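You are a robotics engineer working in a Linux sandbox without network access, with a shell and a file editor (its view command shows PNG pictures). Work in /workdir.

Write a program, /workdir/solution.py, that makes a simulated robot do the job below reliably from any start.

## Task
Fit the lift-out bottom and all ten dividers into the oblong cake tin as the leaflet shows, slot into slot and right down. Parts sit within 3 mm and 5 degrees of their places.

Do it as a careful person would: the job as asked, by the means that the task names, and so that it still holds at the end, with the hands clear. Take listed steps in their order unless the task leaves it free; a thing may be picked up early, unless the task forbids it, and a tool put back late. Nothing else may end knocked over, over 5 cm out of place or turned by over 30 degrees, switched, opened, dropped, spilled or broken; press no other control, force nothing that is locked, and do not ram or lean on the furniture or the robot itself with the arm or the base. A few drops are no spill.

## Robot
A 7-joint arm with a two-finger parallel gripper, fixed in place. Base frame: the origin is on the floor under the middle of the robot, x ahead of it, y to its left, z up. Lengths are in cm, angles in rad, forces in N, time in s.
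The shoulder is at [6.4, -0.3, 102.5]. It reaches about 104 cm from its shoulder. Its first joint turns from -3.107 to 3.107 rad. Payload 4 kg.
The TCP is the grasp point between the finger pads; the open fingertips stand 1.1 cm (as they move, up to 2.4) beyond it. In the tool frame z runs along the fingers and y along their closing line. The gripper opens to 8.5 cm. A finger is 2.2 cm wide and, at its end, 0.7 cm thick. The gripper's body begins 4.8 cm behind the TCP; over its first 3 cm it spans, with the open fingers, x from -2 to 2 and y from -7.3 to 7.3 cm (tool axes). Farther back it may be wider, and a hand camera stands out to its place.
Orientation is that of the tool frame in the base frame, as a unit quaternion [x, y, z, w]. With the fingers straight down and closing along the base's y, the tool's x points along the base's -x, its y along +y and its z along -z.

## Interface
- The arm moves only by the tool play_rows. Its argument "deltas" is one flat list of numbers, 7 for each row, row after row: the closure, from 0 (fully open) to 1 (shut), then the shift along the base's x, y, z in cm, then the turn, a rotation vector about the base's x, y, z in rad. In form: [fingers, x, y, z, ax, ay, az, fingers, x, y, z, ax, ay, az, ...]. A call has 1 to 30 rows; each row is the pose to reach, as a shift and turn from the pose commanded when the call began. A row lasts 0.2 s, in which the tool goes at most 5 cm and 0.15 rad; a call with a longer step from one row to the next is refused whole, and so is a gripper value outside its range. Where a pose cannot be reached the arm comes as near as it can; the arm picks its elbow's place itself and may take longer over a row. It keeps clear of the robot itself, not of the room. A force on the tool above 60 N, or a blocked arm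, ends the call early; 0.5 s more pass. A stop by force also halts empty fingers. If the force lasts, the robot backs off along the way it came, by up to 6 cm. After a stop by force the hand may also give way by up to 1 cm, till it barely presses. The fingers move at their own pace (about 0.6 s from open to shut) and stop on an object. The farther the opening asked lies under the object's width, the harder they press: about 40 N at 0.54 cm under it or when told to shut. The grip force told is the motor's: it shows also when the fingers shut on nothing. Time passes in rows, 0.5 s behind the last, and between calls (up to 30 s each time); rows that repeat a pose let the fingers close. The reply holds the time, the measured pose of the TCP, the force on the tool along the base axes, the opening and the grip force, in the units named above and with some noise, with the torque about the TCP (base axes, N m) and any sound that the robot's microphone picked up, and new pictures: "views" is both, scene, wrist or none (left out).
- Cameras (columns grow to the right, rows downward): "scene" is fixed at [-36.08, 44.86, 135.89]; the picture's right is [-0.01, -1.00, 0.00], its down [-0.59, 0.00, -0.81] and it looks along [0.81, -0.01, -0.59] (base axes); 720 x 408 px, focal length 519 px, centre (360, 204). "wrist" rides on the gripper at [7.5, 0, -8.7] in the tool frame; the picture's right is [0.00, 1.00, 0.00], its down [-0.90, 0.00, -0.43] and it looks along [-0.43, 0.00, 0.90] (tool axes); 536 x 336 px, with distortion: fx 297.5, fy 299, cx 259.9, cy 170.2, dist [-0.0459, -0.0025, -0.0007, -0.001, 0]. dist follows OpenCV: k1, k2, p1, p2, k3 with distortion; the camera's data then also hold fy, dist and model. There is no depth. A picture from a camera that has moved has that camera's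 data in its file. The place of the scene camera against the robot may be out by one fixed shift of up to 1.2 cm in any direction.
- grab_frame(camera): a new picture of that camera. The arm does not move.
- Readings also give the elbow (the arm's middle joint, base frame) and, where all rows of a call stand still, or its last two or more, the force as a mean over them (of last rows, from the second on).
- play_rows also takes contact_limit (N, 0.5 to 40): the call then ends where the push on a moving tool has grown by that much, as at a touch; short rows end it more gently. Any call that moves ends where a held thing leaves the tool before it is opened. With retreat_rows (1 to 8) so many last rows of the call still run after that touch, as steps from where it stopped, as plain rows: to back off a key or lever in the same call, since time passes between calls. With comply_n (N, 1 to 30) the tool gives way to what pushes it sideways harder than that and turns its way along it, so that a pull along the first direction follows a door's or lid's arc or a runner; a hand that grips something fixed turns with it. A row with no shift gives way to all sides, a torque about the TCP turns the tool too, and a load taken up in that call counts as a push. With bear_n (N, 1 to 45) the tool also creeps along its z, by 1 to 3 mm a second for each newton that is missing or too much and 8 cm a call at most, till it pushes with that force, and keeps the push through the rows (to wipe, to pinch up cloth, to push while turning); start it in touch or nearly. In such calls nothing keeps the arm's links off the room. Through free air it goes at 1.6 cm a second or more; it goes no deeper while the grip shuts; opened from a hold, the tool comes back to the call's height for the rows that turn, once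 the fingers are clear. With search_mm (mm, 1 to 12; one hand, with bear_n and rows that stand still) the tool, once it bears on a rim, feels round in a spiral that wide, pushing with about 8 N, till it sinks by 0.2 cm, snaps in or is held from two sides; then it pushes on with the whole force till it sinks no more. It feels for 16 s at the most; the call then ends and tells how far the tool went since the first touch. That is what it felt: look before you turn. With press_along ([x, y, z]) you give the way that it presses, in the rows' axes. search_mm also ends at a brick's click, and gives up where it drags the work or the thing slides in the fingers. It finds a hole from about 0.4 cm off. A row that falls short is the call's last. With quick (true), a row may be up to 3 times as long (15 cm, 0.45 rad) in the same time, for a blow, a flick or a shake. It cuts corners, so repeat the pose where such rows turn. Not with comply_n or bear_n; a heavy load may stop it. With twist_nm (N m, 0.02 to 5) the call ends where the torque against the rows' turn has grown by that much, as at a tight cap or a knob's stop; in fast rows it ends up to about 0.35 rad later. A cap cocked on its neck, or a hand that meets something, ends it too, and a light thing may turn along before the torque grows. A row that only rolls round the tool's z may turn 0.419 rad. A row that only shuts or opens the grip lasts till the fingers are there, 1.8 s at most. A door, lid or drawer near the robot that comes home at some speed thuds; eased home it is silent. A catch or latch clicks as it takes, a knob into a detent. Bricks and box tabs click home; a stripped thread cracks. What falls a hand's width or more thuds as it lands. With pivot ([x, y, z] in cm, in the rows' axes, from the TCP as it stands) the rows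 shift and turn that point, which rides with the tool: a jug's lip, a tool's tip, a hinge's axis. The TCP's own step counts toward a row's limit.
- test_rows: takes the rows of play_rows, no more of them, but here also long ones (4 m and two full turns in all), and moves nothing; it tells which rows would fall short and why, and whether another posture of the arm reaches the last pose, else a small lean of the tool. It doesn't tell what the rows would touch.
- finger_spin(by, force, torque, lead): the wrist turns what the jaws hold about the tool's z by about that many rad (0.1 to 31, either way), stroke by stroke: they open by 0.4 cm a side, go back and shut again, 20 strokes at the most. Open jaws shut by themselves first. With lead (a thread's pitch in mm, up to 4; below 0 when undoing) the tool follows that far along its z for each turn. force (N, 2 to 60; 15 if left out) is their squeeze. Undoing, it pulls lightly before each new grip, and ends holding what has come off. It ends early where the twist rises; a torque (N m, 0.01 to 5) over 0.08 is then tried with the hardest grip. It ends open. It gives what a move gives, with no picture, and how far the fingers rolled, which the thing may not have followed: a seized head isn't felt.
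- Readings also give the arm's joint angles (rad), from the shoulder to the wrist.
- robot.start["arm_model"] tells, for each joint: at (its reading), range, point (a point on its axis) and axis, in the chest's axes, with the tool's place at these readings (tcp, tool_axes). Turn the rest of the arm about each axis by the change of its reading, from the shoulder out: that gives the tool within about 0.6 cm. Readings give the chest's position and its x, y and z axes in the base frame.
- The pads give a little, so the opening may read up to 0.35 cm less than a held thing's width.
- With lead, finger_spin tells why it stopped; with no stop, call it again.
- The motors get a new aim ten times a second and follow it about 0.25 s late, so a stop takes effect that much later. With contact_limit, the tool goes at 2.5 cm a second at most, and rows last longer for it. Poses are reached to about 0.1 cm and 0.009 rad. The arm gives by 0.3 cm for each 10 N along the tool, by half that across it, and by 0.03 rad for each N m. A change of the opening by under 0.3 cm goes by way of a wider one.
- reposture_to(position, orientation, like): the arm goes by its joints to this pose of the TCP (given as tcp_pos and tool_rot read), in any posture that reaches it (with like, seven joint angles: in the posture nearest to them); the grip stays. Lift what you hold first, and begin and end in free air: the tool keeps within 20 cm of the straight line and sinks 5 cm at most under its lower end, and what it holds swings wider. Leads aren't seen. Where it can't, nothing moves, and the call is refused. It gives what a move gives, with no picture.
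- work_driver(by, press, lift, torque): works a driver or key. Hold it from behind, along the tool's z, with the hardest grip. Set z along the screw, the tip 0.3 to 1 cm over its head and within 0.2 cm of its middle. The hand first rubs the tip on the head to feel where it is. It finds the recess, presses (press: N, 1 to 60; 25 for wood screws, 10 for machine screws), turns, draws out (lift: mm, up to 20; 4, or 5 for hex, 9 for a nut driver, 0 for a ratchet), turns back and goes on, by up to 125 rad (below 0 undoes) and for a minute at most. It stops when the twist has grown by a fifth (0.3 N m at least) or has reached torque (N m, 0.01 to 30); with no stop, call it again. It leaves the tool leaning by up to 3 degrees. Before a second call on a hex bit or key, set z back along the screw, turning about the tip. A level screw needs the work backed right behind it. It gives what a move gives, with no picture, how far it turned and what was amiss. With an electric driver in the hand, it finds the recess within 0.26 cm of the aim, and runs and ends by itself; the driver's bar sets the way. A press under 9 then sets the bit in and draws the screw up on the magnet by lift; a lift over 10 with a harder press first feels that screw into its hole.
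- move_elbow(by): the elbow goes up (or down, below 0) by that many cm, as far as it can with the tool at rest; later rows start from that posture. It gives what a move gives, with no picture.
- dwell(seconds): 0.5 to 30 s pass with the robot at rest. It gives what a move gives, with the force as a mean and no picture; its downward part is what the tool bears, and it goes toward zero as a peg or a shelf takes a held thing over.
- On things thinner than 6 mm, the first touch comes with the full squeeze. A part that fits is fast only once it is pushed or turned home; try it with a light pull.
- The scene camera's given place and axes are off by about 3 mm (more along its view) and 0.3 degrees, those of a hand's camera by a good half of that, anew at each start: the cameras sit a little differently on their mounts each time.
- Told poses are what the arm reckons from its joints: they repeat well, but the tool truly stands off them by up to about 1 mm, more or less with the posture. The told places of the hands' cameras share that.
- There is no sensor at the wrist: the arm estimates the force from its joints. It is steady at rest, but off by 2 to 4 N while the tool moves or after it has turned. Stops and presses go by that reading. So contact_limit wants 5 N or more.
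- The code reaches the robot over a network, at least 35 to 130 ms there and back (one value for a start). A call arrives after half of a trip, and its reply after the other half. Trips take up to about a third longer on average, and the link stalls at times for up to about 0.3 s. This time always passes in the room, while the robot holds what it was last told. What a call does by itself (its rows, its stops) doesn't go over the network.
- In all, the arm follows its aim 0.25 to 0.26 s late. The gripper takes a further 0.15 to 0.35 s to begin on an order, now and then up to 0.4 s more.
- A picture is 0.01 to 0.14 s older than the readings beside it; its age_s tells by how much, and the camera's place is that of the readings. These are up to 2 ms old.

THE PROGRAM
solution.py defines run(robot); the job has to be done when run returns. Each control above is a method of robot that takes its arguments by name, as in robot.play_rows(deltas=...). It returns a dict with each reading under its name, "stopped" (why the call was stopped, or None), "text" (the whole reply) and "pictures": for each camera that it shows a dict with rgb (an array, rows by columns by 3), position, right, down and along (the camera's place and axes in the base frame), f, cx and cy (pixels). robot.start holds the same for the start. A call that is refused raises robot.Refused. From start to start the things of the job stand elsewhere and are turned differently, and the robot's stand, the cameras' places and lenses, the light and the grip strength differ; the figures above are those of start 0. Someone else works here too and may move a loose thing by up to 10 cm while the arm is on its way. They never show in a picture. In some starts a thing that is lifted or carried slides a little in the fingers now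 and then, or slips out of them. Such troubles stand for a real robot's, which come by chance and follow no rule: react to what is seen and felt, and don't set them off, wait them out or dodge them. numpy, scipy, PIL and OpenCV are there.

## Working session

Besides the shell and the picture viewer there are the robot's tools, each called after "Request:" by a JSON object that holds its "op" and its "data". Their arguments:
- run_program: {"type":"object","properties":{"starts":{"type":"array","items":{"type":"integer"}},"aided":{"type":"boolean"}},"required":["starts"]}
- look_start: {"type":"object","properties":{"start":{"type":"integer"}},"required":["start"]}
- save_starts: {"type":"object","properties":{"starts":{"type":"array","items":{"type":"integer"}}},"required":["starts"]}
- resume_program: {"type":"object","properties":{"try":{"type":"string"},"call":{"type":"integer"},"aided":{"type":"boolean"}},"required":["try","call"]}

Start 0 reads:
t: 0.0
tcp_pos: [27.42, 33.62, 101.97]
tool_rot: [0.0, 1.0, 0.0, 0.0]
wrist_force: [0.0, 0.0, 0.0]
wrist_torque: [0.0, 0.0, 0.0]
opening: 8.5
finger_force: 0.1
joint angles: [0.981, 0.244, -0.024, 1.662, 0.005, 1.234, 2.135]
elbow: [12.1, 8.21, 143.31]
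chest position: [-0.0, -0.0, 102.47]
chest axes: [[1.0, 0.0, 0.0], [0.0, 1.0, 0.0], [0.0, 0.0, 1.0]]
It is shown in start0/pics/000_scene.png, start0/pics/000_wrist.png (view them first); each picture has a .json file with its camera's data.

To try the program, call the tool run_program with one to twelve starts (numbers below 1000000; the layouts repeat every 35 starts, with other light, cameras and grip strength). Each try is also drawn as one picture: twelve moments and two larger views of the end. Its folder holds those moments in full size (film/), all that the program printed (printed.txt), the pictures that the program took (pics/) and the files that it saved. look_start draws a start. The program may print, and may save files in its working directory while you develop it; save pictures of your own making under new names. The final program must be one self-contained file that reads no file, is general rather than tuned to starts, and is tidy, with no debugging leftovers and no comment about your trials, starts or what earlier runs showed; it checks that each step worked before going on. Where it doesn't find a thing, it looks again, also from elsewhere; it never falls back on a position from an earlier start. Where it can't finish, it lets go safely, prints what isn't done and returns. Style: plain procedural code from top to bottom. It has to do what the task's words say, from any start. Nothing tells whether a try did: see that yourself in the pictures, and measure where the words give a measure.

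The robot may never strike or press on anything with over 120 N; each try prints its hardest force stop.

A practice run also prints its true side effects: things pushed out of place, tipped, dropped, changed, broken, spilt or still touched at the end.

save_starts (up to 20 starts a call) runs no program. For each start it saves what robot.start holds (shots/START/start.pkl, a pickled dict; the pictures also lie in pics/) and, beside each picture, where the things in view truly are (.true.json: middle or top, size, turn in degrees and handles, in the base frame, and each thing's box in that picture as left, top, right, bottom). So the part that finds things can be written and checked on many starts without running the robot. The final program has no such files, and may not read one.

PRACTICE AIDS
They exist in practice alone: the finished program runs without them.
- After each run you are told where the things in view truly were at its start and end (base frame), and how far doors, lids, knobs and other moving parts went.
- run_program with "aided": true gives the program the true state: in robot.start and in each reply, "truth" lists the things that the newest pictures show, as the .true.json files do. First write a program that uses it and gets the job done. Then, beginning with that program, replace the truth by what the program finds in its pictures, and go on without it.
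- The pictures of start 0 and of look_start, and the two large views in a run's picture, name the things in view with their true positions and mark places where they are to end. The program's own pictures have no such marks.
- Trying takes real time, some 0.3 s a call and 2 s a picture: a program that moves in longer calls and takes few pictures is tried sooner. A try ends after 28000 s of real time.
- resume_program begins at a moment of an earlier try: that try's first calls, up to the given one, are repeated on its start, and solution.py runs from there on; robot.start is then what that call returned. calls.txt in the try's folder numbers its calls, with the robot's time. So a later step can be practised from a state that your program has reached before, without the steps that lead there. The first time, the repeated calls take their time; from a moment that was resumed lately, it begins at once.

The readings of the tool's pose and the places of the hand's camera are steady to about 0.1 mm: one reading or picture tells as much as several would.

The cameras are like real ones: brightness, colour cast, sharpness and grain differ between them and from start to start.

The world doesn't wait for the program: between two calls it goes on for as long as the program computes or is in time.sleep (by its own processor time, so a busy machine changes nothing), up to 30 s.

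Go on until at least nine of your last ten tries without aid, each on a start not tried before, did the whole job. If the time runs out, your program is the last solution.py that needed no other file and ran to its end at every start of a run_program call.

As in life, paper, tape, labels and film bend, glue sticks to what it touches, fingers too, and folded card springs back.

```bash
cd /workdir; ls -laR . | head -50; cat start0/pics/*.json; nproc; free -g; python3 -V
```

```text
.:
total 16
drwxr-xr-x  4 agent agent 4096 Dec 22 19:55 .
drwxr-xr-x 22 root  root  4096 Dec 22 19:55 ..
drwxr-xr-x  2 agent agent 4096 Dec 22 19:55 pics
drwxr-xr-x  3 agent agent 4096 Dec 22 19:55 start0

./pics:
total 8
drwxr-xr-x 2 agent agent 4096 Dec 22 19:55 .
drwxr-xr-x 4 agent agent 4096 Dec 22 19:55 ..

./start0:
total 12
drwxr-xr-x 3 agent agent 4096 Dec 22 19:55 .
drwxr-xr-x 4 agent agent 4096 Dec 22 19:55 ..
drwxr-xr-x 2 agent agent 4096 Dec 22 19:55 pics

./start0/pics:
total 780
drwxr-xr-x 2 agent agent   4096 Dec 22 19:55 .
drwxr-xr-x 3 agent agent   4096 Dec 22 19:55 ..
-rw-r--r-- 1 agent agent    194 Jan  1  1970 000_scene.json
-rw-r--r-- 1 agent agent 509439 Jan  1  1970 000_scene.png
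-rw-r--r-- 1 agent agent    273 Jan  1  1970 000_wrist.json
-rw-r--r-- 1 agent agent 268297 Jan  1  1970 000_wrist.png
{"position": [-36.08, 44.86, 135.89], "right": [-0.0069, -1.0, 0.0], "down": [-0.5871, 0.004, -0.8095], "along": [0.8095, -0.0056, -0.5871], "f": 519.4, "cx": 360.0, "cy": 204.0, "age_s": 0.103}{"position": [19.84, 33.63, 110.61], "right": [0.0003, 1.0, 0.0014], "down": [0.9025, -0.0009, 0.4307], "along": [0.4307, 0.0011, -0.9025], "f": 297.5, "cx": 259.9, "cy": 170.2, "fy": 299.0, "dist": [-0.0459, -0.0025, -0.0007, -0.001, 0], "model": "radial", "age_s": 0.126}2
               total        used        free      shared  buff/cache   available
Mem:               3           0           3           0           0           3
Swap:              0           0           0
Python 3.13.15
```

View /workdir/start0/pics/000_scene.png

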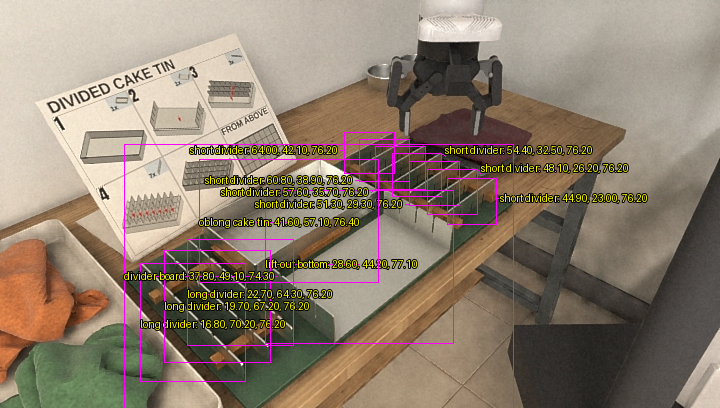

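View /workdir/start0/pics/000_wrist.png

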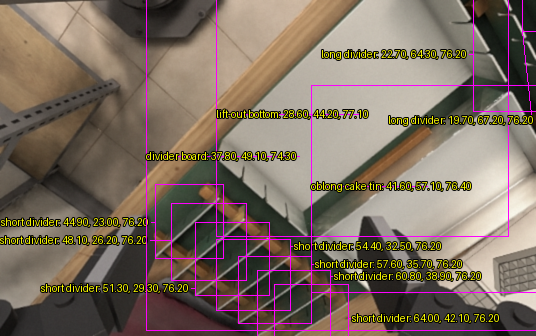

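Request:
{"op": "save_starts", "data": {"starts": [0,1,2,3,4,5,6,7,8,9,10,11,12,13,14,15,16,17,18,19]}}

```text
shots/0: start.pkl, pics/000_scene.true.json, pics/000_wrist.true.json
shots/1: start.pkl, pics/000_scene.true.json, pics/000_wrist.true.json
shots/2: start.pkl, pics/000_scene.true.json, pics/000_wrist.true.json
shots/3: start.pkl, pics/000_scene.true.json, pics/000_wrist.true.json
shots/4: start.pkl, pics/000_scene.true.json, pics/000_wrist.true.json
shots/5: start.pkl, pics/000_scene.true.json, pics/000_wrist.true.json
shots/6: start.pkl, pics/000_scene.true.json, pics/000_wrist.true.json
shots/7: start.pkl, pics/000_scene.true.json, pics/000_wrist.true.json
shots/8: start.pkl, pics/000_scene.true.json, pics/000_wrist.true.json
shots/9: start.pkl, pics/000_scene.true.json, pics/000_wrist.true.json
shots/10: start.pkl, pics/000_scene.true.json, pics/000_wrist.true.json
shots/11: start.pkl, pics/000_scene.true.json, pics/000_wrist.true.json
shots/12: start.pkl, pics/000_scene.true.json, pics/000_wrist.true.json
shots/13: start.pkl, pics/000_scene.true.json, pics/000_wrist.true.json
shots/14: start.pkl, pics/000_scene.true.json, pics/000_wrist.true.json
shots/15: start.pkl, pics/000_scene.true.json, pics/000_wrist.true.json
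shots/16: start.pkl, pics/000_scene.true.json, pics/000_wrist.true.json
shots/17: start.pkl, pics/000_scene.true.json, pics/000_wrist.true.json
shots/18: start.pkl, pics/000_scene.true.json, pics/000_wrist.true.json
shots/19: start.pkl, pics/000_scene.true.json, pics/000_wrist.true.json
```

Request:
{"op": "look_start", "data": {"start": 1}}

```text
t: 0.0
tcp_pos: [40.14, 24.74, 109.28]
tool_rot: [0.001, 1.0, 0.0, 0.0]
wrist_force: [0.0, 0.0, 0.0]
wrist_torque: [0.0, 0.0, 0.0]
opening: 8.52
finger_force: 0.2
joint angles: [0.478, 0.271, -0.199, 1.396, 0.052, 1.478, 2.466]
elbow: [16.1, 4.59, 143.1]
chest position: [0.01, 0.01, 102.48]
chest axes: [[1.0, 0.0, 0.0], [0.0, 1.0, 0.0], [0.0, 0.0, 1.0]]
pictures: runs/002_start1/pics/000_scene.png, runs/002_start1/pics/000_wrist.png
```

Request:
{"op": "save_starts", "data": {"starts": [20,21,22,23,24,25,26,27,28,29,30,31,32,33,34]}}

```text
shots/20: start.pkl, pics/000_scene.true.json, pics/000_wrist.true.json
shots/21: start.pkl, pics/000_scene.true.json, pics/000_wrist.true.json
shots/22: start.pkl, pics/000_scene.true.json, pics/000_wrist.true.json
shots/23: start.pkl, pics/000_scene.true.json, pics/000_wrist.true.json
shots/24: start.pkl, pics/000_scene.true.json, pics/000_wrist.true.json
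shots/25: start.pkl, pics/000_scene.true.json, pics/000_wrist.true.json
shots/26: start.pkl, pics/000_scene.true.json, pics/000_wrist.true.json
shots/27: start.pkl, pics/000_scene.true.json, pics/000_wrist.true.json
shots/28: start.pkl, pics/000_scene.true.json, pics/000_wrist.true.json
shots/29: start.pkl, pics/000_scene.true.json, pics/000_wrist.true.json
shots/30: start.pkl, pics/000_scene.true.json, pics/000_wrist.true.json
shots/31: start.pkl, pics/000_scene.true.json, pics/000_wrist.true.json
shots/32: start.pkl, pics/000_scene.true.json, pics/000_wrist.true.json
shots/33: start.pkl, pics/000_scene.true.json, pics/000_wrist.true.json
shots/34: start.pkl, pics/000_scene.true.json, pics/000_wrist.true.json
```

```bash
cd /workdir; ls -R shots/0 runs; cat shots/0/pics/000_scene.true.json; echo; python3 -c "
import pickle
d=pickle.load(open('shots/0/start.pkl','rb'))
for k,v in d.items():
    if k!='pictures': print(k,v)
for k,v in d['pictures'].items():
    print(k,{a:(b if a!='rgb' else b.shape) for a,b in v.items()})
"; pip list 2>/dev/null; which gcc g++
```

```text
runs:
002_start1

runs/002_start1:
pics

runs/002_start1/pics:
000_scene.json
000_scene.png
000_wrist.json
000_wrist.png

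shots/0:
pics
start.pkl

shots/0/pics:
000_scene.json
000_scene.png
000_scene.true.json
000_wrist.json
000_wrist.png
000_wrist.true.json
{"time_s": 0.0, "things": [{"name": "lift-out bottom", "centre": [28.6, 44.2, 77.1], "size": [27.9, 15.6, 5.8], "yaw": -45.0, "tilt": 0, "foot_top_z": [74.2, 80.0], "box": [265, 190, 453, 343]}, {"name": "long divider", "centre": [16.8, 70.2, 76.2], "size": [28.0, 0.2, 4.0], "yaw": 45.0, "tilt": 0, "foot_top_z": [74.2, 78.2], "box": [140, 263, 245, 381]}, {"name": "long divider", "centre": [19.7, 67.2, 76.2], "size": [28.0, 0.2, 4.0], "yaw": 45.0, "tilt": 0, "foot_top_z": [74.2, 78.2], "box": [164, 250, 270, 362]}, {"name": "long divider", "centre": [22.7, 64.3, 76.2], "size": [28.0, 0.2, 4.0], "yaw": 45.0, "tilt": 0, "foot_top_z": [74.2, 78.2], "box": [187, 239, 293, 345]}, {"name": "short divider", "centre": [44.9, 23.0, 76.2], "size": [15.6, 0.2, 4.0], "yaw": -45.0, "tilt": 0, "foot_top_z": [74.2, 78.2], "box": [447, 178, 496, 224]}, {"name": "short divider", "centre": [48.1, 26.2, 76.2], "size": [15.6, 0.2, 4.0], "yaw": -45.0, "tilt": 0, "foot_top_z": [74.2, 78.2], "box": [427, 169, 477, 214]}, {"name": "short divider", "centre": [51.3, 29.3, 76.2], "size": [15.6, 0.2, 4.0], "yaw": -45.0, "tilt": 0, "foot_top_z": [74.2, 78.2], "box": [409, 161, 459, 205]}, {"name": "short divider", "centre": [54.4, 32.5, 76.2], "size": [15.6, 0.2, 4.0], "yaw": -45.0, "tilt": 0, "foot_top_z": [74.2, 78.2], "box": [392, 153, 441, 196]}, {"name": "short divider", "centre": [57.6, 35.7, 76.2], "size": [15.6, 0.2, 4.0], "yaw": -45.0, "tilt": 0, "foot_top_z": [74.2, 78.2], "box": [375, 146, 425, 189]}, {"name": "short divider", "centre": [60.8, 38.9, 76.2], "size": [15.6, 0.2, 4.0], "yaw": -45.0, "tilt": 0, "foot_top_z": [74.2, 78.2], "box": [359, 139, 409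, 181]}, {"name": "short divider", "centre": [64.0, 42.1, 76.2], "size": [15.6, 0.2, 4.0], "yaw": -45.0, "tilt": 0, "foot_top_z": [74.2, 78.2], "box": [344, 132, 394, 173]}, {"name": "divider board", "centre": [37.8, 49.1, 74.3], "size": [64.0, 36.0, 2.6], "yaw": -45.0, "tilt": 0, "foot_top_z": [73.0, 75.6], "box": [124, 144, 513, 408]}, {"name": "oblong cake tin", "centre": [41.6, 57.1, 76.4], "size": [28.7, 16.4, 4.4], "yaw": -45.0, "tilt": 0, "foot_top_z": [74.2, 78.6], "box": [199, 159, 378, 282]}]}
stopped None
text t: 0.0
tcp_pos: [27.42, 33.62, 101.97]
tool_rot: [0.0, 1.0, 0.0, 0.0]
wrist_force: [0.0, 0.0, 0.0]
wrist_torque: [0.0, 0.0, 0.0]
opening: 8.5
finger_force: 0.1
joint angles: [0.981, 0.244, -0.024, 1.662, 0.005, 1.234, 2.135]
elbow: [12.1, 8.21, 143.31]
chest position: [-0.0, -0.0, 102.47]
chest axes: [[1.0, 0.0, 0.0], [0.0, 1.0, 0.0], [0.0, 0.0, 1.0]]
t 0.0
tcp_pos [27.42, 33.62, 101.97]
tool_rot [0.0, 1.0, 0.0, 0.0]
wrist_force [0.0, 0.0, 0.0]
wrist_torque [0.0, 0.0, 0.0]
opening 8.5
finger_force 0.1
joint angles [0.981, 0.244, -0.024, 1.662, 0.005, 1.234, 2.135]
elbow [12.1, 8.21, 143.31]
chest position [-0.0, -0.0, 102.47]
chest axes [[1.0, 0.0, 0.0], [0.0, 1.0, 0.0], [0.0, 0.0, 1.0]]
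arm_model {'at': [0.98157, 0.24487, -0.02391, 1.66243, 0.00593, 1.23395, 2.13454], 'range': [[-3.05433, 3.05433], [-2.19911, 2.19911], [-3.05433, 3.05433], [0.03491, 2.53073], [-3.05433, 3.05433], [-2.04204, 2.04204], [-3.05433, 3.05433]], 'point': [[6.0, 0.0, -12.84], [6.45, -0.3, 0.0], [9.81, 3.59, 20.41], [12.11, 8.17, 40.82], [22.09, 25.14, 33.95], [27.42, 33.6, 30.45], [27.4, 33.62, 13.7]], 'axis': [[0.0, 0.0, 1.0], [-0.8314, 0.5557, 0.0], [-0.1348, -0.2016, -0.9702], [-0.8441, 0.5362, 0.0058], [-0.5046, -0.7978, 0.3302], [-0.8451, 0.5346, 0.0002], [0.0, -0.0004, 1.0]], 'slides': [False, False, False, False, False, False, False], 'tcp': [27.4, 33.62, -0.5], 'tool_axes': [[-1.0, 0.0003, 0.0], [0.0003, 1.0, 0.0004], [0.0, 0.0004, -1.0]]}
scene {'position': array([-36.08,  44.86, 135.89]), 'right': array([-0.0069, -1.    ,  0.    ]), 'down': array([-0.5871,  0.004 , -0.8095]), 'along': array([ 0.8095, -0.0056, -0.5871]), 'f': 519.4, 'cx': 360.0, 'cy': 204.0, 'age_s': 0.103, 'rgb': (408, 720, 3)}
wrist {'position': array([ 19.84,  33.63, 110.61]), 'right': array([3.0e-04, 1.0e+00, 1.4e-03]), 'down': array([ 9.025e-01, -9.000e-04,  4.307e-01]), 'along': array([ 0.4307,  0.0011, -0.9025]), 'f': 297.5, 'cx': 259.9, 'cy': 170.2, 'fy': 299.0, 'dist': array([-0.0459, -0.0025, -0.0007, -0.001 ,  0.    ]), 'model': 'radial', 'age_s': 0.126, 'rgb': (336, 536, 3)}which: no gcc in (/usr/local/sbin:/usr/local/bin:/usr/sbin:/usr/bin:/sbin:/bin)
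which: no g++ in (/usr/local/sbin:/usr/local/bin:/usr/sbin:/usr/bin:/sbin:/bin)
```

```bash
cd /workdir; mkdir -p tmp; python3 -c "
import pickle,json,numpy as np,cv2
print(cv2.__version__)
ims=[]
for s in range(35):
    d=pickle.load(open(f'shots/{s}/start.pkl','rb'))
    t=json.load(open(f'shots/{s}/pics/000_scene.true.json'))['things']
    print(s,d['tcp_pos'],d['pictures']['scene']['position'],d['arm_model']['point'][1], d['chest position'])
    seen=set()
    for x in t:
        if x['name'] not in seen:
            seen.add(x['name']);print('    ',x['name'],x['centre'],x['size'],x['yaw'],sum(y['name']==x['name'] for y in t))
    ims.append(d['pictures']['scene']['rgb'])
for k in range(0,35,6):
    a=ims[k:k+6]
    while len(a)<6:a.append(a[0]*0)
    m=np.vstack([np.hstack(a[i:i+2]) for i in (0,2,4)])
    cv2.imwrite(f'tmp/m{k}.png',m[...,::-1])
cv2.imwrite('tmp/s0.png',cv2.resize(ims[0],None,fx=2.5,fy=2.5,interpolation=cv2.INTER_CUBIC)[...,::-1])
"
```

```text
4.12.0
0 [27.42, 33.62, 101.97] [-36.08  44.86 135.89] [6.45, -0.3, 0.0] [-0.0, -0.0, 102.47]
     lift-out bottom [28.6, 44.2, 77.1] [27.9, 15.6, 5.8] -45.0 1
     long divider [16.8, 70.2, 76.2] [28.0, 0.2, 4.0] 45.0 3
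     short divider [44.9, 23.0, 76.2] [15.6, 0.2, 4.0] -45.0 7
     divider board [37.8, 49.1, 74.3] [64.0, 36.0, 2.6] -45.0 1
     oblong cake tin [41.6, 57.1, 76.4] [28.7, 16.4, 4.4] -45.0 1
1 [40.14, 24.74, 109.28] [-11.88  44.28 151.91] [6.25, -0.48, 0.0] [0.01, 0.01, 102.48]
     lift-out bottom [39.2, 33.6, 77.1] [27.9, 15.6, 5.8] -45.0 1
     long divider [27.4, 59.6, 76.2] [28.0, 0.2, 4.0] 45.0 3
     short divider [55.5, 12.4, 76.2] [15.6, 0.2, 4.0] -45.0 7
     divider board [48.4, 38.5, 74.3] [64.0, 36.0, 2.6] -45.0 1
     oblong cake tin [52.2, 46.5, 76.4] [28.7, 16.4, 4.4] -45.0 1
2 [39.1, 24.24, 107.53] [-33.87  70.44 135.9 ] [6.17, -0.51, 0.0] [-0.01, 0.01, 102.48]
     lift-out bottom [25.1, 40.7, 77.1] [27.9, 15.6, 5.8] -45.0 1
     long divider [13.2, 66.7, 76.2] [28.0, 0.2, 4.0] 45.0 3
     short divider [41.4, 19.4, 76.2] [15.6, 0.2, 4.0] -45.0 7
     divider board [34.3, 45.6, 74.3] [64.0, 36.0, 2.6] -45.0 1
     folded maroon t-shirt [67.7, 15.0, 76.1] [21.5, 24.4, 2.1] -44.0 1
     oblong cake tin [38.0, 53.6, 76.4] [28.7, 16.4, 4.4] -45.0 1
     folded grey t-shirt [68.0, 15.9, 74.0] [21.5, 24.4, 2.1] -46.0 1
3 [36.82, 27.52, 106.14] [ 63.33 -10.41 156.74] [6.31, -0.44, 0.0] [-0.01, 0.01, 102.49]
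     lift-out bottom [35.7, 37.1, 77.1] [27.9, 15.6, 5.8] -45.0 1
     long divider [23.8, 63.1, 76.2] [28.0, 0.2, 4.0] 45.0 3
     short divider [52.0, 15.9, 76.2] [15.6, 0.2, 4.0] -45.0 7
     divider board [44.9, 42.1, 74.3] [64.0, 36.0, 2.6] -45.0 1
     oblong cake tin [48.6, 50.1, 76.4] [28.7, 16.4, 4.4] -45.0 1
4 [49.37, 4.92, 106.44] [-31.97  55.26 181.32] [5.72, -0.46, 0.0] [-0.01, -0.01, 102.48]
     lift-out bottom [39.2, 33.6, 77.1] [27.9, 15.6, 5.8] -45.0 1
     long divider [27.4, 59.6, 76.2] [28.0, 0.2, 4.0] 45.0 3
     short divider [55.5, 12.4, 76.2] [15.6, 0.2, 4.0] -45.0 7
     folded maroon t-shirt [81.8, 7.9, 76.1] [21.5, 24.4, 2.1] -44.0 1
5 [37.31, 26.9, 101.47] [-17.75  41.4  147.35] [6.28, -0.46, 0.0] [-0.01, 0.0, 102.49]
     lift-out bottom [39.2, 40.7, 77.1] [27.9, 15.6, 5.8] -45.0 1
     long divider [27.4, 66.7, 76.2] [28.0, 0.2, 4.0] 45.0 3
     short divider [55.5, 19.4, 76.2] [15.6, 0.2, 4.0] -45.0 7
     divider board [48.4, 45.6, 74.3] [64.0, 36.0, 2.6] -45.0 1
     oblong cake tin [52.2, 53.6, 76.4] [28.7, 16.4, 4.4] -45.0 1
6 [35.86, 25.77, 107.89] [ 62.09 -24.5  157.51] [6.28, -0.46, 0.0] [0.0, -0.01, 102.48]
     lift-out bottom [39.2, 26.5, 77.1] [27.9, 15.6, 5.8] -45.0 1
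     long divider [27.4, 52.5, 76.2] [28.0, 0.2, 4.0] 45.0 3
     short divider [55.5, 5.3, 76.2] [15.6, 0.2, 4.0] -45.0 7
     divider board [48.4, 31.5, 74.3] [64.0, 36.0, 2.6] -45.0 1
     oblong cake tin [52.2, 39.5, 76.4] [28.7, 16.4, 4.4] -45.0 1
7 [44.72, 15.03, 99.91] [-31.    32.09 145.8 ] [5.9, -0.53, 0.0] [-0.0, -0.0, 102.48]
     lift-out bottom [27.4, 27.6, 77.1] [27.9, 15.6, 5.8] 136.0 1
     long divider [16.8, 56.1, 76.2] [28.0, 0.2, 4.0] 45.0 3
     short divider [44.9, 8.8, 76.2] [15.6, 0.2, 4.0] -45.0 7
     divider board [37.8, 35.0, 74.3] [64.0, 36.0, 2.6] -45.0 1
     folded maroon t-shirt [71.2, 4.4, 76.1] [21.5, 24.4, 2.1] -44.0 1
     oblong cake tin [41.6, 43.0, 76.4] [28.7, 16.4, 4.4] -45.0 1
     folded grey t-shirt [71.5, 5.3, 74.0] [21.5, 24.4, 2.1] -46.0 1
8 [47.72, 26.08, 100.83] [ 46.15 -23.85 151.36] [6.2, -0.5, 0.0] [-0.01, 0.0, 102.49]
     lift-out bottom [39.2, 33.6, 77.1] [27.9, 15.6, 5.8] -45.0 1
     long divider [27.4, 59.6, 76.2] [28.0, 0.2, 4.0] 45.0 3
     short divider [55.5, 12.4, 76.2] [15.6, 0.2, 4.0] -45.0 7
     divider board [48.4, 38.5, 74.3] [64.0, 36.0, 2.6] -45.0 1
     oblong cake tin [52.2, 46.5, 76.4] [28.7, 16.4, 4.4] -45.0 1
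9 [26.98, 37.24, 100.77] [ 54.21 -21.36 143.16] [6.46, -0.27, 0.0] [-0.01, 0.0, 102.48]
     lift-out bottom [32.2, 40.7, 77.1] [27.9, 15.6, 5.8] -45.0 1
     long divider [20.3, 66.7, 76.2] [28.0, 0.2, 4.0] 45.0 3
     short divider [48.4, 19.4, 76.2] [15.6, 0.2, 4.0] -45.0 7
     divider board [41.4, 45.6, 74.3] [64.0, 36.0, 2.6] -45.0 1
     oblong cake tin [45.1, 53.6, 76.4] [28.7, 16.4, 4.4] -45.0 1
10 [41.49, 10.61, 106.36] [ -3.49  66.75 159.62] [5.68, -0.43, 0.0] [-0.0, 0.0, 102.47]
     lift-out bottom [32.2, 33.6, 77.1] [27.9, 15.6, 5.8] -45.0 1
     long divider [20.3, 59.6, 76.2] [28.0, 0.2, 4.0] 45.0 3
     short divider [48.4, 12.4, 76.2] [15.6, 0.2, 4.0] -45.0 7
     divider board [41.4, 38.5, 74.3] [64.0, 36.0, 2.6] -45.0 1
11 [0.88, 37.61, 109.2] [-18.68  77.65 150.54] [6.53, 0.07, 0.0] [-0.01, -0.02, 102.46]
     lift-out bottom [25.1, 40.7, 77.1] [27.9, 15.6, 5.8] -45.0 1
     long divider [13.2, 66.7, 76.2] [28.0, 0.2, 4.0] 45.0 3
     short divider [41.4, 19.4, 76.2] [15.6, 0.2, 4.0] -45.0 7
12 [46.35, 0.23, 102.17] [ -7.11  47.72 161.2 ] [5.6, -0.36, 0.0] [0.01, -0.01, 102.49]
     lift-out bottom [39.2, 40.7, 77.1] [27.9, 15.6, 5.8] -45.0 1
     long divider [27.4, 66.7, 76.2] [28.0, 0.2, 4.0] 45.0 3
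     short divider [55.5, 19.4, 76.2] [15.6, 0.2, 4.0] -45.0 7
13 [45.18, 8.67, 109.3] [ -9.7   75.58 138.85] [5.74, -0.47, 0.0] [-0.01, 0.0, 102.49]
     lift-out bottom [42.8, 37.1, 77.1] [27.9, 15.6, 5.8] -45.0 1
     long divider [30.9, 63.1, 76.2] [28.0, 0.2, 4.0] 45.0 3
     short divider [59.0, 15.9, 76.2] [15.6, 0.2, 4.0] -45.0 7
14 [45.6, -6.04, 108.0] [-31.66  61.71 138.99] [6.47, 0.26, 0.0] [-0.01, -0.0, 102.49]
     lift-out bottom [39.2, 40.7, 77.1] [27.9, 15.6, 5.8] -45.0 1
     long divider [27.4, 66.7, 76.2] [28.0, 0.2, 4.0] 45.0 3
     short divider [55.5, 19.4, 76.2] [15.6, 0.2, 4.0] -45.0 7
15 [45.9, -2.87, 107.87] [-14.94  49.91 149.77] [6.45, 0.29, 0.0] [0.0, 0.0, 102.47]
     lift-out bottom [35.7, 30.1, 77.1] [27.9, 15.6, 5.8] -45.0 1
     long divider [23.8, 56.1, 76.2] [28.0, 0.2, 4.0] 45.0 3
     short divider [52.0, 8.8, 76.2] [15.6, 0.2, 4.0] -45.0 7
16 [39.73, 20.55, 108.59] [-32.7   48.54 182.97] [6.03, -0.54, 0.0] [0.0, 0.0, 102.48]
     lift-out bottom [39.2, 40.7, 77.1] [27.9, 15.6, 5.8] -45.0 1
     long divider [27.4, 66.7, 76.2] [28.0, 0.2, 4.0] 45.0 3
     short divider [55.5, 19.4, 76.2] [15.6, 0.2, 4.0] -45.0 7
     divider board [48.4, 45.6, 74.3] [64.0, 36.0, 2.6] -45.0 1
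17 [47.58, 26.23, 101.62] [ 61.26 -33.53 143.48] [6.2, -0.5, 0.0] [-0.01, 0.0, 102.48]
     lift-out bottom [42.8, 30.1, 77.1] [27.9, 15.6, 5.8] -45.0 1
     long divider [30.9, 56.1, 76.2] [28.0, 0.2, 4.0] 45.0 3
     short divider [59.0, 8.8, 76.2] [15.6, 0.2, 4.0] -45.0 7
     divider board [52.0, 35.0, 74.3] [64.0, 36.0, 2.6] -45.0 1
     oblong cake tin [55.7, 43.0, 76.4] [28.7, 16.4, 4.4] -45.0 1
18 [43.03, 16.3, 104.18] [-17.34  62.78 150.16] [5.97, -0.54, 0.0] [-0.01, -0.01, 102.46]
     lift-out bottom [32.2, 33.6, 77.1] [27.9, 15.6, 5.8] -45.0 1
     long divider [20.3, 59.6, 76.2] [28.0, 0.2, 4.0] 45.0 3
     short divider [48.4, 12.4, 76.2] [15.6, 0.2, 4.0] -45.0 7
     divider board [41.4, 38.5, 74.3] [64.0, 36.0, 2.6] -45.0 1
     oblong cake tin [45.1, 46.5, 76.4] [28.7, 16.4, 4.4] -45.0 1
     folded maroon t-shirt [74.8, 7.9, 76.1] [21.5, 24.4, 2.1] -44.0 1
     folded grey t-shirt [75.1, 8.8, 74.0] [21.5, 24.4, 2.1] -46.0 1
19 [15.15, 43.45, 107.05] [ 67.95 -22.13 151.91] [6.53, -0.1, 0.0] [-0.02, -0.01, 102.47]
     lift-out bottom [42.8, 37.1, 77.1] [27.9, 15.6, 5.8] -45.0 1
     long divider [30.9, 63.1, 76.2] [28.0, 0.2, 4.0] 45.0 3
     short divider [59.0, 15.9, 76.2] [15.6, 0.2, 4.0] -45.0 7Traceback (most recent call last):
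  File "<string>", line 12, in <module>
    seen.add(x['name']);print('    ',x['name'],x['centre'],x['size'],x['yaw'],sum(y['name']==x['name'] for y in t))
                                                           ~^^^^^^^^
KeyError: 'size'
```

View /workdir/tmp/s0.png

```text
The path /workdir/tmp/s0.png does not exist. Please provide a valid path.
```

View /workdir/tmp/m0.png

```text
The path /workdir/tmp/m0.png does not exist. Please provide a valid path.
```

```bash
cd /workdir; mkdir -p tmp; python3 -c "
import pickle,json,numpy as np,cv2
ims=[]
for s in range(35):
    d=pickle.load(open(f'shots/{s}/start.pkl','rb'))
    t=json.load(open(f'shots/{s}/pics/000_scene.true.json'))['things']
    if s>=19:
      print(s,d['tcp_pos'],d['pictures']['scene']['position'],d['pictures']['scene']['f'],d['pictures']['wrist']['f'])
      seen=set()
      for x in t:
        if x['name'] not in seen:
            seen.add(x['name']);print('    ',x['name'],x.get('centre'),x.get('size'),x.get('yaw'),sum(y['name']==x['name'] for y in t), x if 'size' not in x else '')
    ims.append(d['pictures']['scene']['rgb'])
for k in range(0,35,6):
    a=ims[k:k+6]
    while len(a)<6:a.append(a[0]*0)
    m=np.vstack([np.hstack(a[i:i+2]) for i in (0,2,4)])
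    cv2.imwrite(f'tmp/m{k}.png',m[...,::-1])
cv2.imwrite('tmp/s0.png',cv2.resize(ims[0],None,fx=2.5,fy=2.5,interpolation=cv2.INTER_CUBIC)[...,::-1])
"
```

```text
19 [15.15, 43.45, 107.05] [ 67.95 -22.13 151.91] 476.2 297.5
     lift-out bottom [42.8, 37.1, 77.1] [27.9, 15.6, 5.8] -45.0 1 
     long divider [30.9, 63.1, 76.2] [28.0, 0.2, 4.0] 45.0 3 
     short divider [59.0, 15.9, 76.2] [15.6, 0.2, 4.0] -45.0 7 
     green t-shirt [17.4, 72.5, 76.0] None None 1 {'name': 'green t-shirt', 'centre': [17.4, 72.5, 76.0], 'corners': [[2.7, 67.7, 75.0], [15.4, 64.1, 77.7], [31.8, 73.5, 73.6], [16.5, 85.4, 74.2]], 'top_z': 81.4, 'own_corners': [[15.7, 77.2, 73.6], [16.9, 71.1, 76.1], [17.5, 85.1, 73.6], [9.4, 68.8, 73.5]], 'lies_open': 0.2, 'neck': [30.0, 73.8, 73.7], 'box': [235, 75, 344, 124]}
20 [49.48, 20.76, 100.16] [-26.84  31.56 139.32] 527.8 297.5
     lift-out bottom [35.7, 37.1, 77.1] [27.9, 15.6, 5.8] -45.0 1 
     long divider [23.8, 63.1, 76.2] [28.0, 0.2, 4.0] 45.0 3 
     short divider [52.0, 15.9, 76.2] [15.6, 0.2, 4.0] -45.0 7 
     divider board [44.9, 42.1, 74.3] [64.0, 36.0, 2.6] -45.0 1 
     oblong cake tin [48.6, 50.1, 76.4] [28.7, 16.4, 4.4] -45.0 1 
     folded maroon t-shirt [78.3, 11.4, 76.1] [21.5, 24.4, 2.1] -44.0 1 
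     folded grey t-shirt [78.6, 12.4, 74.0] [21.5, 24.4, 2.1] -46.0 1 
21 [13.75, 43.89, 105.7] [ 35.47 -25.91 152.73] 492.3 297.5
     lift-out bottom [28.6, 30.1, 77.1] [27.9, 15.6, 5.8] -45.0 1 
     long divider [16.8, 56.1, 76.2] [28.0, 0.2, 4.0] 45.0 3 
     short divider [44.9, 8.8, 76.2] [15.6, 0.2, 4.0] -45.0 7 
     green t-shirt [3.3, 65.5, 76.0] None None 1 {'name': 'green t-shirt', 'centre': [3.3, 65.5, 76.0], 'corners': [[-11.4, 60.6, 75.0], [1.3, 57.0, 77.7], [17.6, 66.4, 73.6], [2.3, 78.4, 74.2]], 'top_z': 81.4, 'own_corners': [[1.6, 70.1, 73.6], [2.8, 64.0, 76.1], [3.3, 78.1, 73.6], [-4.7, 61.7, 73.5]], 'lies_open': 0.2, 'neck': [15.8, 66.7, 73.7], 'box': [163, 75, 288, 136]}
     oblong cake tin [41.6, 43.0, 76.4] [28.7, 16.4, 4.4] -45.0 1 
     divider board [37.8, 35.0, 74.3] [64.0, 36.0, 2.6] -45.0 1 
     wash tray [12.2, 74.4, 75.5] [23.0, 54.5, 5.0] -45.0 1 
22 [55.8, -1.66, 99.93] [-17.26  61.26 153.7 ] 425.1 297.5
     lift-out bottom [28.6, 37.1, 77.1] [27.9, 15.6, 5.8] -45.0 1 
     long divider [16.8, 63.1, 76.2] [28.0, 0.2, 4.0] 45.0 3 
     short divider [44.9, 15.9, 76.2] [15.6, 0.2, 4.0] -45.0 7 
     folded maroon t-shirt [71.2, 11.4, 76.1] [21.5, 24.4, 2.1] -44.0 1 
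     folded grey t-shirt [71.5, 12.4, 74.0] [21.5, 24.4, 2.1] -46.0 1 
23 [9.63, 44.9, 105.58] [ 75.76 -19.47 137.25] 499.2 297.5
     lift-out bottom [35.7, 44.2, 77.1] [27.9, 15.6, 5.8] -45.0 1 
     long divider [23.8, 70.2, 76.2] [28.0, 0.2, 4.0] 45.0 3 
     short divider [52.0, 23.0, 76.2] [15.6, 0.2, 4.0] -45.0 7 
24 [44.47, -6.84, 107.87] [-17.79  53.55 154.31] 469.7 297.5
     lift-out bottom [33.4, 23.6, 77.1] [27.9, 15.6, 5.8] 135.0 1 
     long divider [20.3, 52.5, 76.2] [28.0, 0.2, 4.0] 45.0 3 
     short divider [48.4, 5.3, 76.2] [15.6, 0.2, 4.0] -45.0 7 
     folded maroon t-shirt [74.8, 0.8, 76.1] [21.5, 24.4, 2.1] -44.0 1 
25 [30.02, 33.78, 108.12] [ 65.95 -39.92 143.  ] 498.8 297.5
     lift-out bottom [39.2, 26.5, 77.1] [27.9, 15.6, 5.8] -45.0 1 
     long divider [27.4, 52.5, 76.2] [28.0, 0.2, 4.0] 45.0 3 
     short divider [55.5, 5.3, 76.2] [15.6, 0.2, 4.0] -45.0 7 
     divider board [48.4, 31.5, 74.3] [64.0, 36.0, 2.6] -45.0 1 
     oblong cake tin [52.2, 39.5, 76.4] [28.7, 16.4, 4.4] -45.0 1 
26 [43.92, 13.63, 100.74] [ -3.03  67.7  162.  ] 449.4 297.5
     lift-out bottom [32.2, 40.7, 77.1] [27.9, 15.6, 5.8] -45.0 1 
     long divider [20.3, 66.7, 76.2] [28.0, 0.2, 4.0] 45.0 3 
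     short divider [48.4, 19.4, 76.2] [15.6, 0.2, 4.0] -45.0 7 
     folded maroon t-shirt [74.8, 15.0, 76.1] [21.5, 24.4, 2.1] -44.0 1 
     folded grey t-shirt [75.1, 15.9, 74.0] [21.5, 24.4, 2.1] -46.0 1 
     divider board [41.4, 45.6, 74.3] [64.0, 36.0, 2.6] -45.0 1 
27 [44.15, 12.84, 104.53] [-51.94  46.53 156.21] 560.5 297.5
     lift-out bottom [42.8, 37.1, 77.1] [27.9, 15.6, 5.8] -45.0 1 
     long divider [30.9, 63.1, 76.2] [28.0, 0.2, 4.0] 45.0 3 
     short divider [59.0, 15.9, 76.2] [15.6, 0.2, 4.0] -45.0 7 
     divider board [52.0, 42.1, 74.3] [64.0, 36.0, 2.6] -45.0 1 
28 [33.58, 31.32, 107.65] [-26.22  62.34 144.77] 495.2 297.5
     lift-out bottom [28.6, 37.1, 77.1] [27.9, 15.6, 5.8] -45.0 1 
     long divider [16.8, 63.1, 76.2] [28.0, 0.2, 4.0] 45.0 3 
     short divider [44.9, 15.9, 76.2] [15.6, 0.2, 4.0] -45.0 7 
     divider board [37.8, 42.1, 74.3] [64.0, 36.0, 2.6] -45.0 1 
     oblong cake tin [41.6, 50.1, 76.4] [28.7, 16.4, 4.4] -45.0 1 
29 [42.76, 16.78, 104.87] [-26.4   44.29 142.99] 480.5 297.5
     lift-out bottom [32.2, 33.6, 77.1] [27.9, 15.6, 5.8] -45.0 1 
     long divider [20.3, 59.6, 76.2] [28.0, 0.2, 4.0] 45.0 3 
     short divider [48.4, 12.4, 76.2] [15.6, 0.2, 4.0] -45.0 7 
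     divider board [41.4, 38.5, 74.3] [64.0, 36.0, 2.6] -45.0 1 
     oblong cake tin [45.1, 46.5, 76.4] [28.7, 16.4, 4.4] -45.0 1 
     folded maroon t-shirt [74.8, 7.9, 76.1] [21.5, 24.4, 2.1] -44.0 1 
30 [38.36, 25.91, 107.21] [ -4.61  56.4  157.3 ] 454.3 297.5
     lift-out bottom [42.8, 37.1, 77.1] [27.9, 15.6, 5.8] -45.0 1 
     long divider [30.9, 63.1, 76.2] [28.0, 0.2, 4.0] 45.0 3 
     short divider [59.0, 15.9, 76.2] [15.6, 0.2, 4.0] -45.0 7 
     divider board [52.0, 42.1, 74.3] [64.0, 36.0, 2.6] -45.0 1 
     oblong cake tin [55.7, 50.1, 76.4] [28.7, 16.4, 4.4] -45.0 1 
31 [29.03, 35.63, 99.79] [ 70.48 -23.67 140.26] 471.2 297.5
     lift-out bottom [35.7, 37.1, 77.1] [27.9, 15.6, 5.8] -45.0 1 
     long divider [23.8, 63.1, 76.2] [28.0, 0.2, 4.0] 45.0 3 
     short divider [52.0, 15.9, 76.2] [15.6, 0.2, 4.0] -45.0 7 
     divider board [44.9, 42.1, 74.3] [64.0, 36.0, 2.6] -45.0 1 
     oblong cake tin [48.6, 50.1, 76.4] [28.7, 16.4, 4.4] -45.0 1 
32 [45.97, -2.35, 108.92] [ 77.77 -28.78 136.85] 518.8 297.5
     lift-out bottom [35.7, 37.1, 77.1] [27.9, 15.6, 5.8] -45.0 1 
     long divider [23.8, 63.1, 76.2] [28.0, 0.2, 4.0] 45.0 3 
     short divider [52.0, 15.9, 76.2] [15.6, 0.2, 4.0] -45.0 7 
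33 [16.15, 41.64, 105.57] [ 64.18 -29.58 136.34] 503.4 297.5
     lift-out bottom [28.6, 37.1, 77.1] [27.9, 15.6, 5.8] -45.0 1 
     long divider [16.8, 63.1, 76.2] [28.0, 0.2, 4.0] 45.0 3 
     short divider [44.9, 15.9, 76.2] [15.6, 0.2, 4.0] -45.0 7 
     divider board [37.8, 42.1, 74.3] [64.0, 36.0, 2.6] -45.0 1 
     oblong cake tin [41.6, 50.1, 76.4] [28.7, 16.4, 4.4] -45.0 1 
     green t-shirt [3.3, 72.5, 76.0] None None 1 {'name': 'green t-shirt', 'centre': [3.3, 72.5, 76.0], 'corners': [[-11.4, 67.7, 75.0], [1.3, 64.1, 77.7], [17.6, 73.5, 73.6], [2.3, 85.4, 74.2]], 'top_z': 81.4, 'own_corners': [[1.6, 77.2, 73.6], [2.8, 71.1, 76.1], [3.3, 85.1, 73.6], [-4.7, 68.8, 73.5]], 'lies_open': 0.2, 'neck': [15.8, 73.8, 73.7], 'box': [224, 101, 330, 143]}
34 [35.27, 30.03, 104.32] [-13.07  81.3  140.23] 459.4 297.5
     lift-out bottom [35.7, 37.1, 77.1] [27.9, 15.6, 5.8] -45.0 1 
     long divider [23.8, 63.1, 76.2] [28.0, 0.2, 4.0] 45.0 3 
     short divider [52.0, 15.9, 76.2] [15.6, 0.2, 4.0] -45.0 7 
     divider board [44.9, 42.1, 74.3] [64.0, 36.0, 2.6] -45.0 1 
     oblong cake tin [48.6, 50.1, 76.4] [28.7, 16.4, 4.4] -45.0 1 
```

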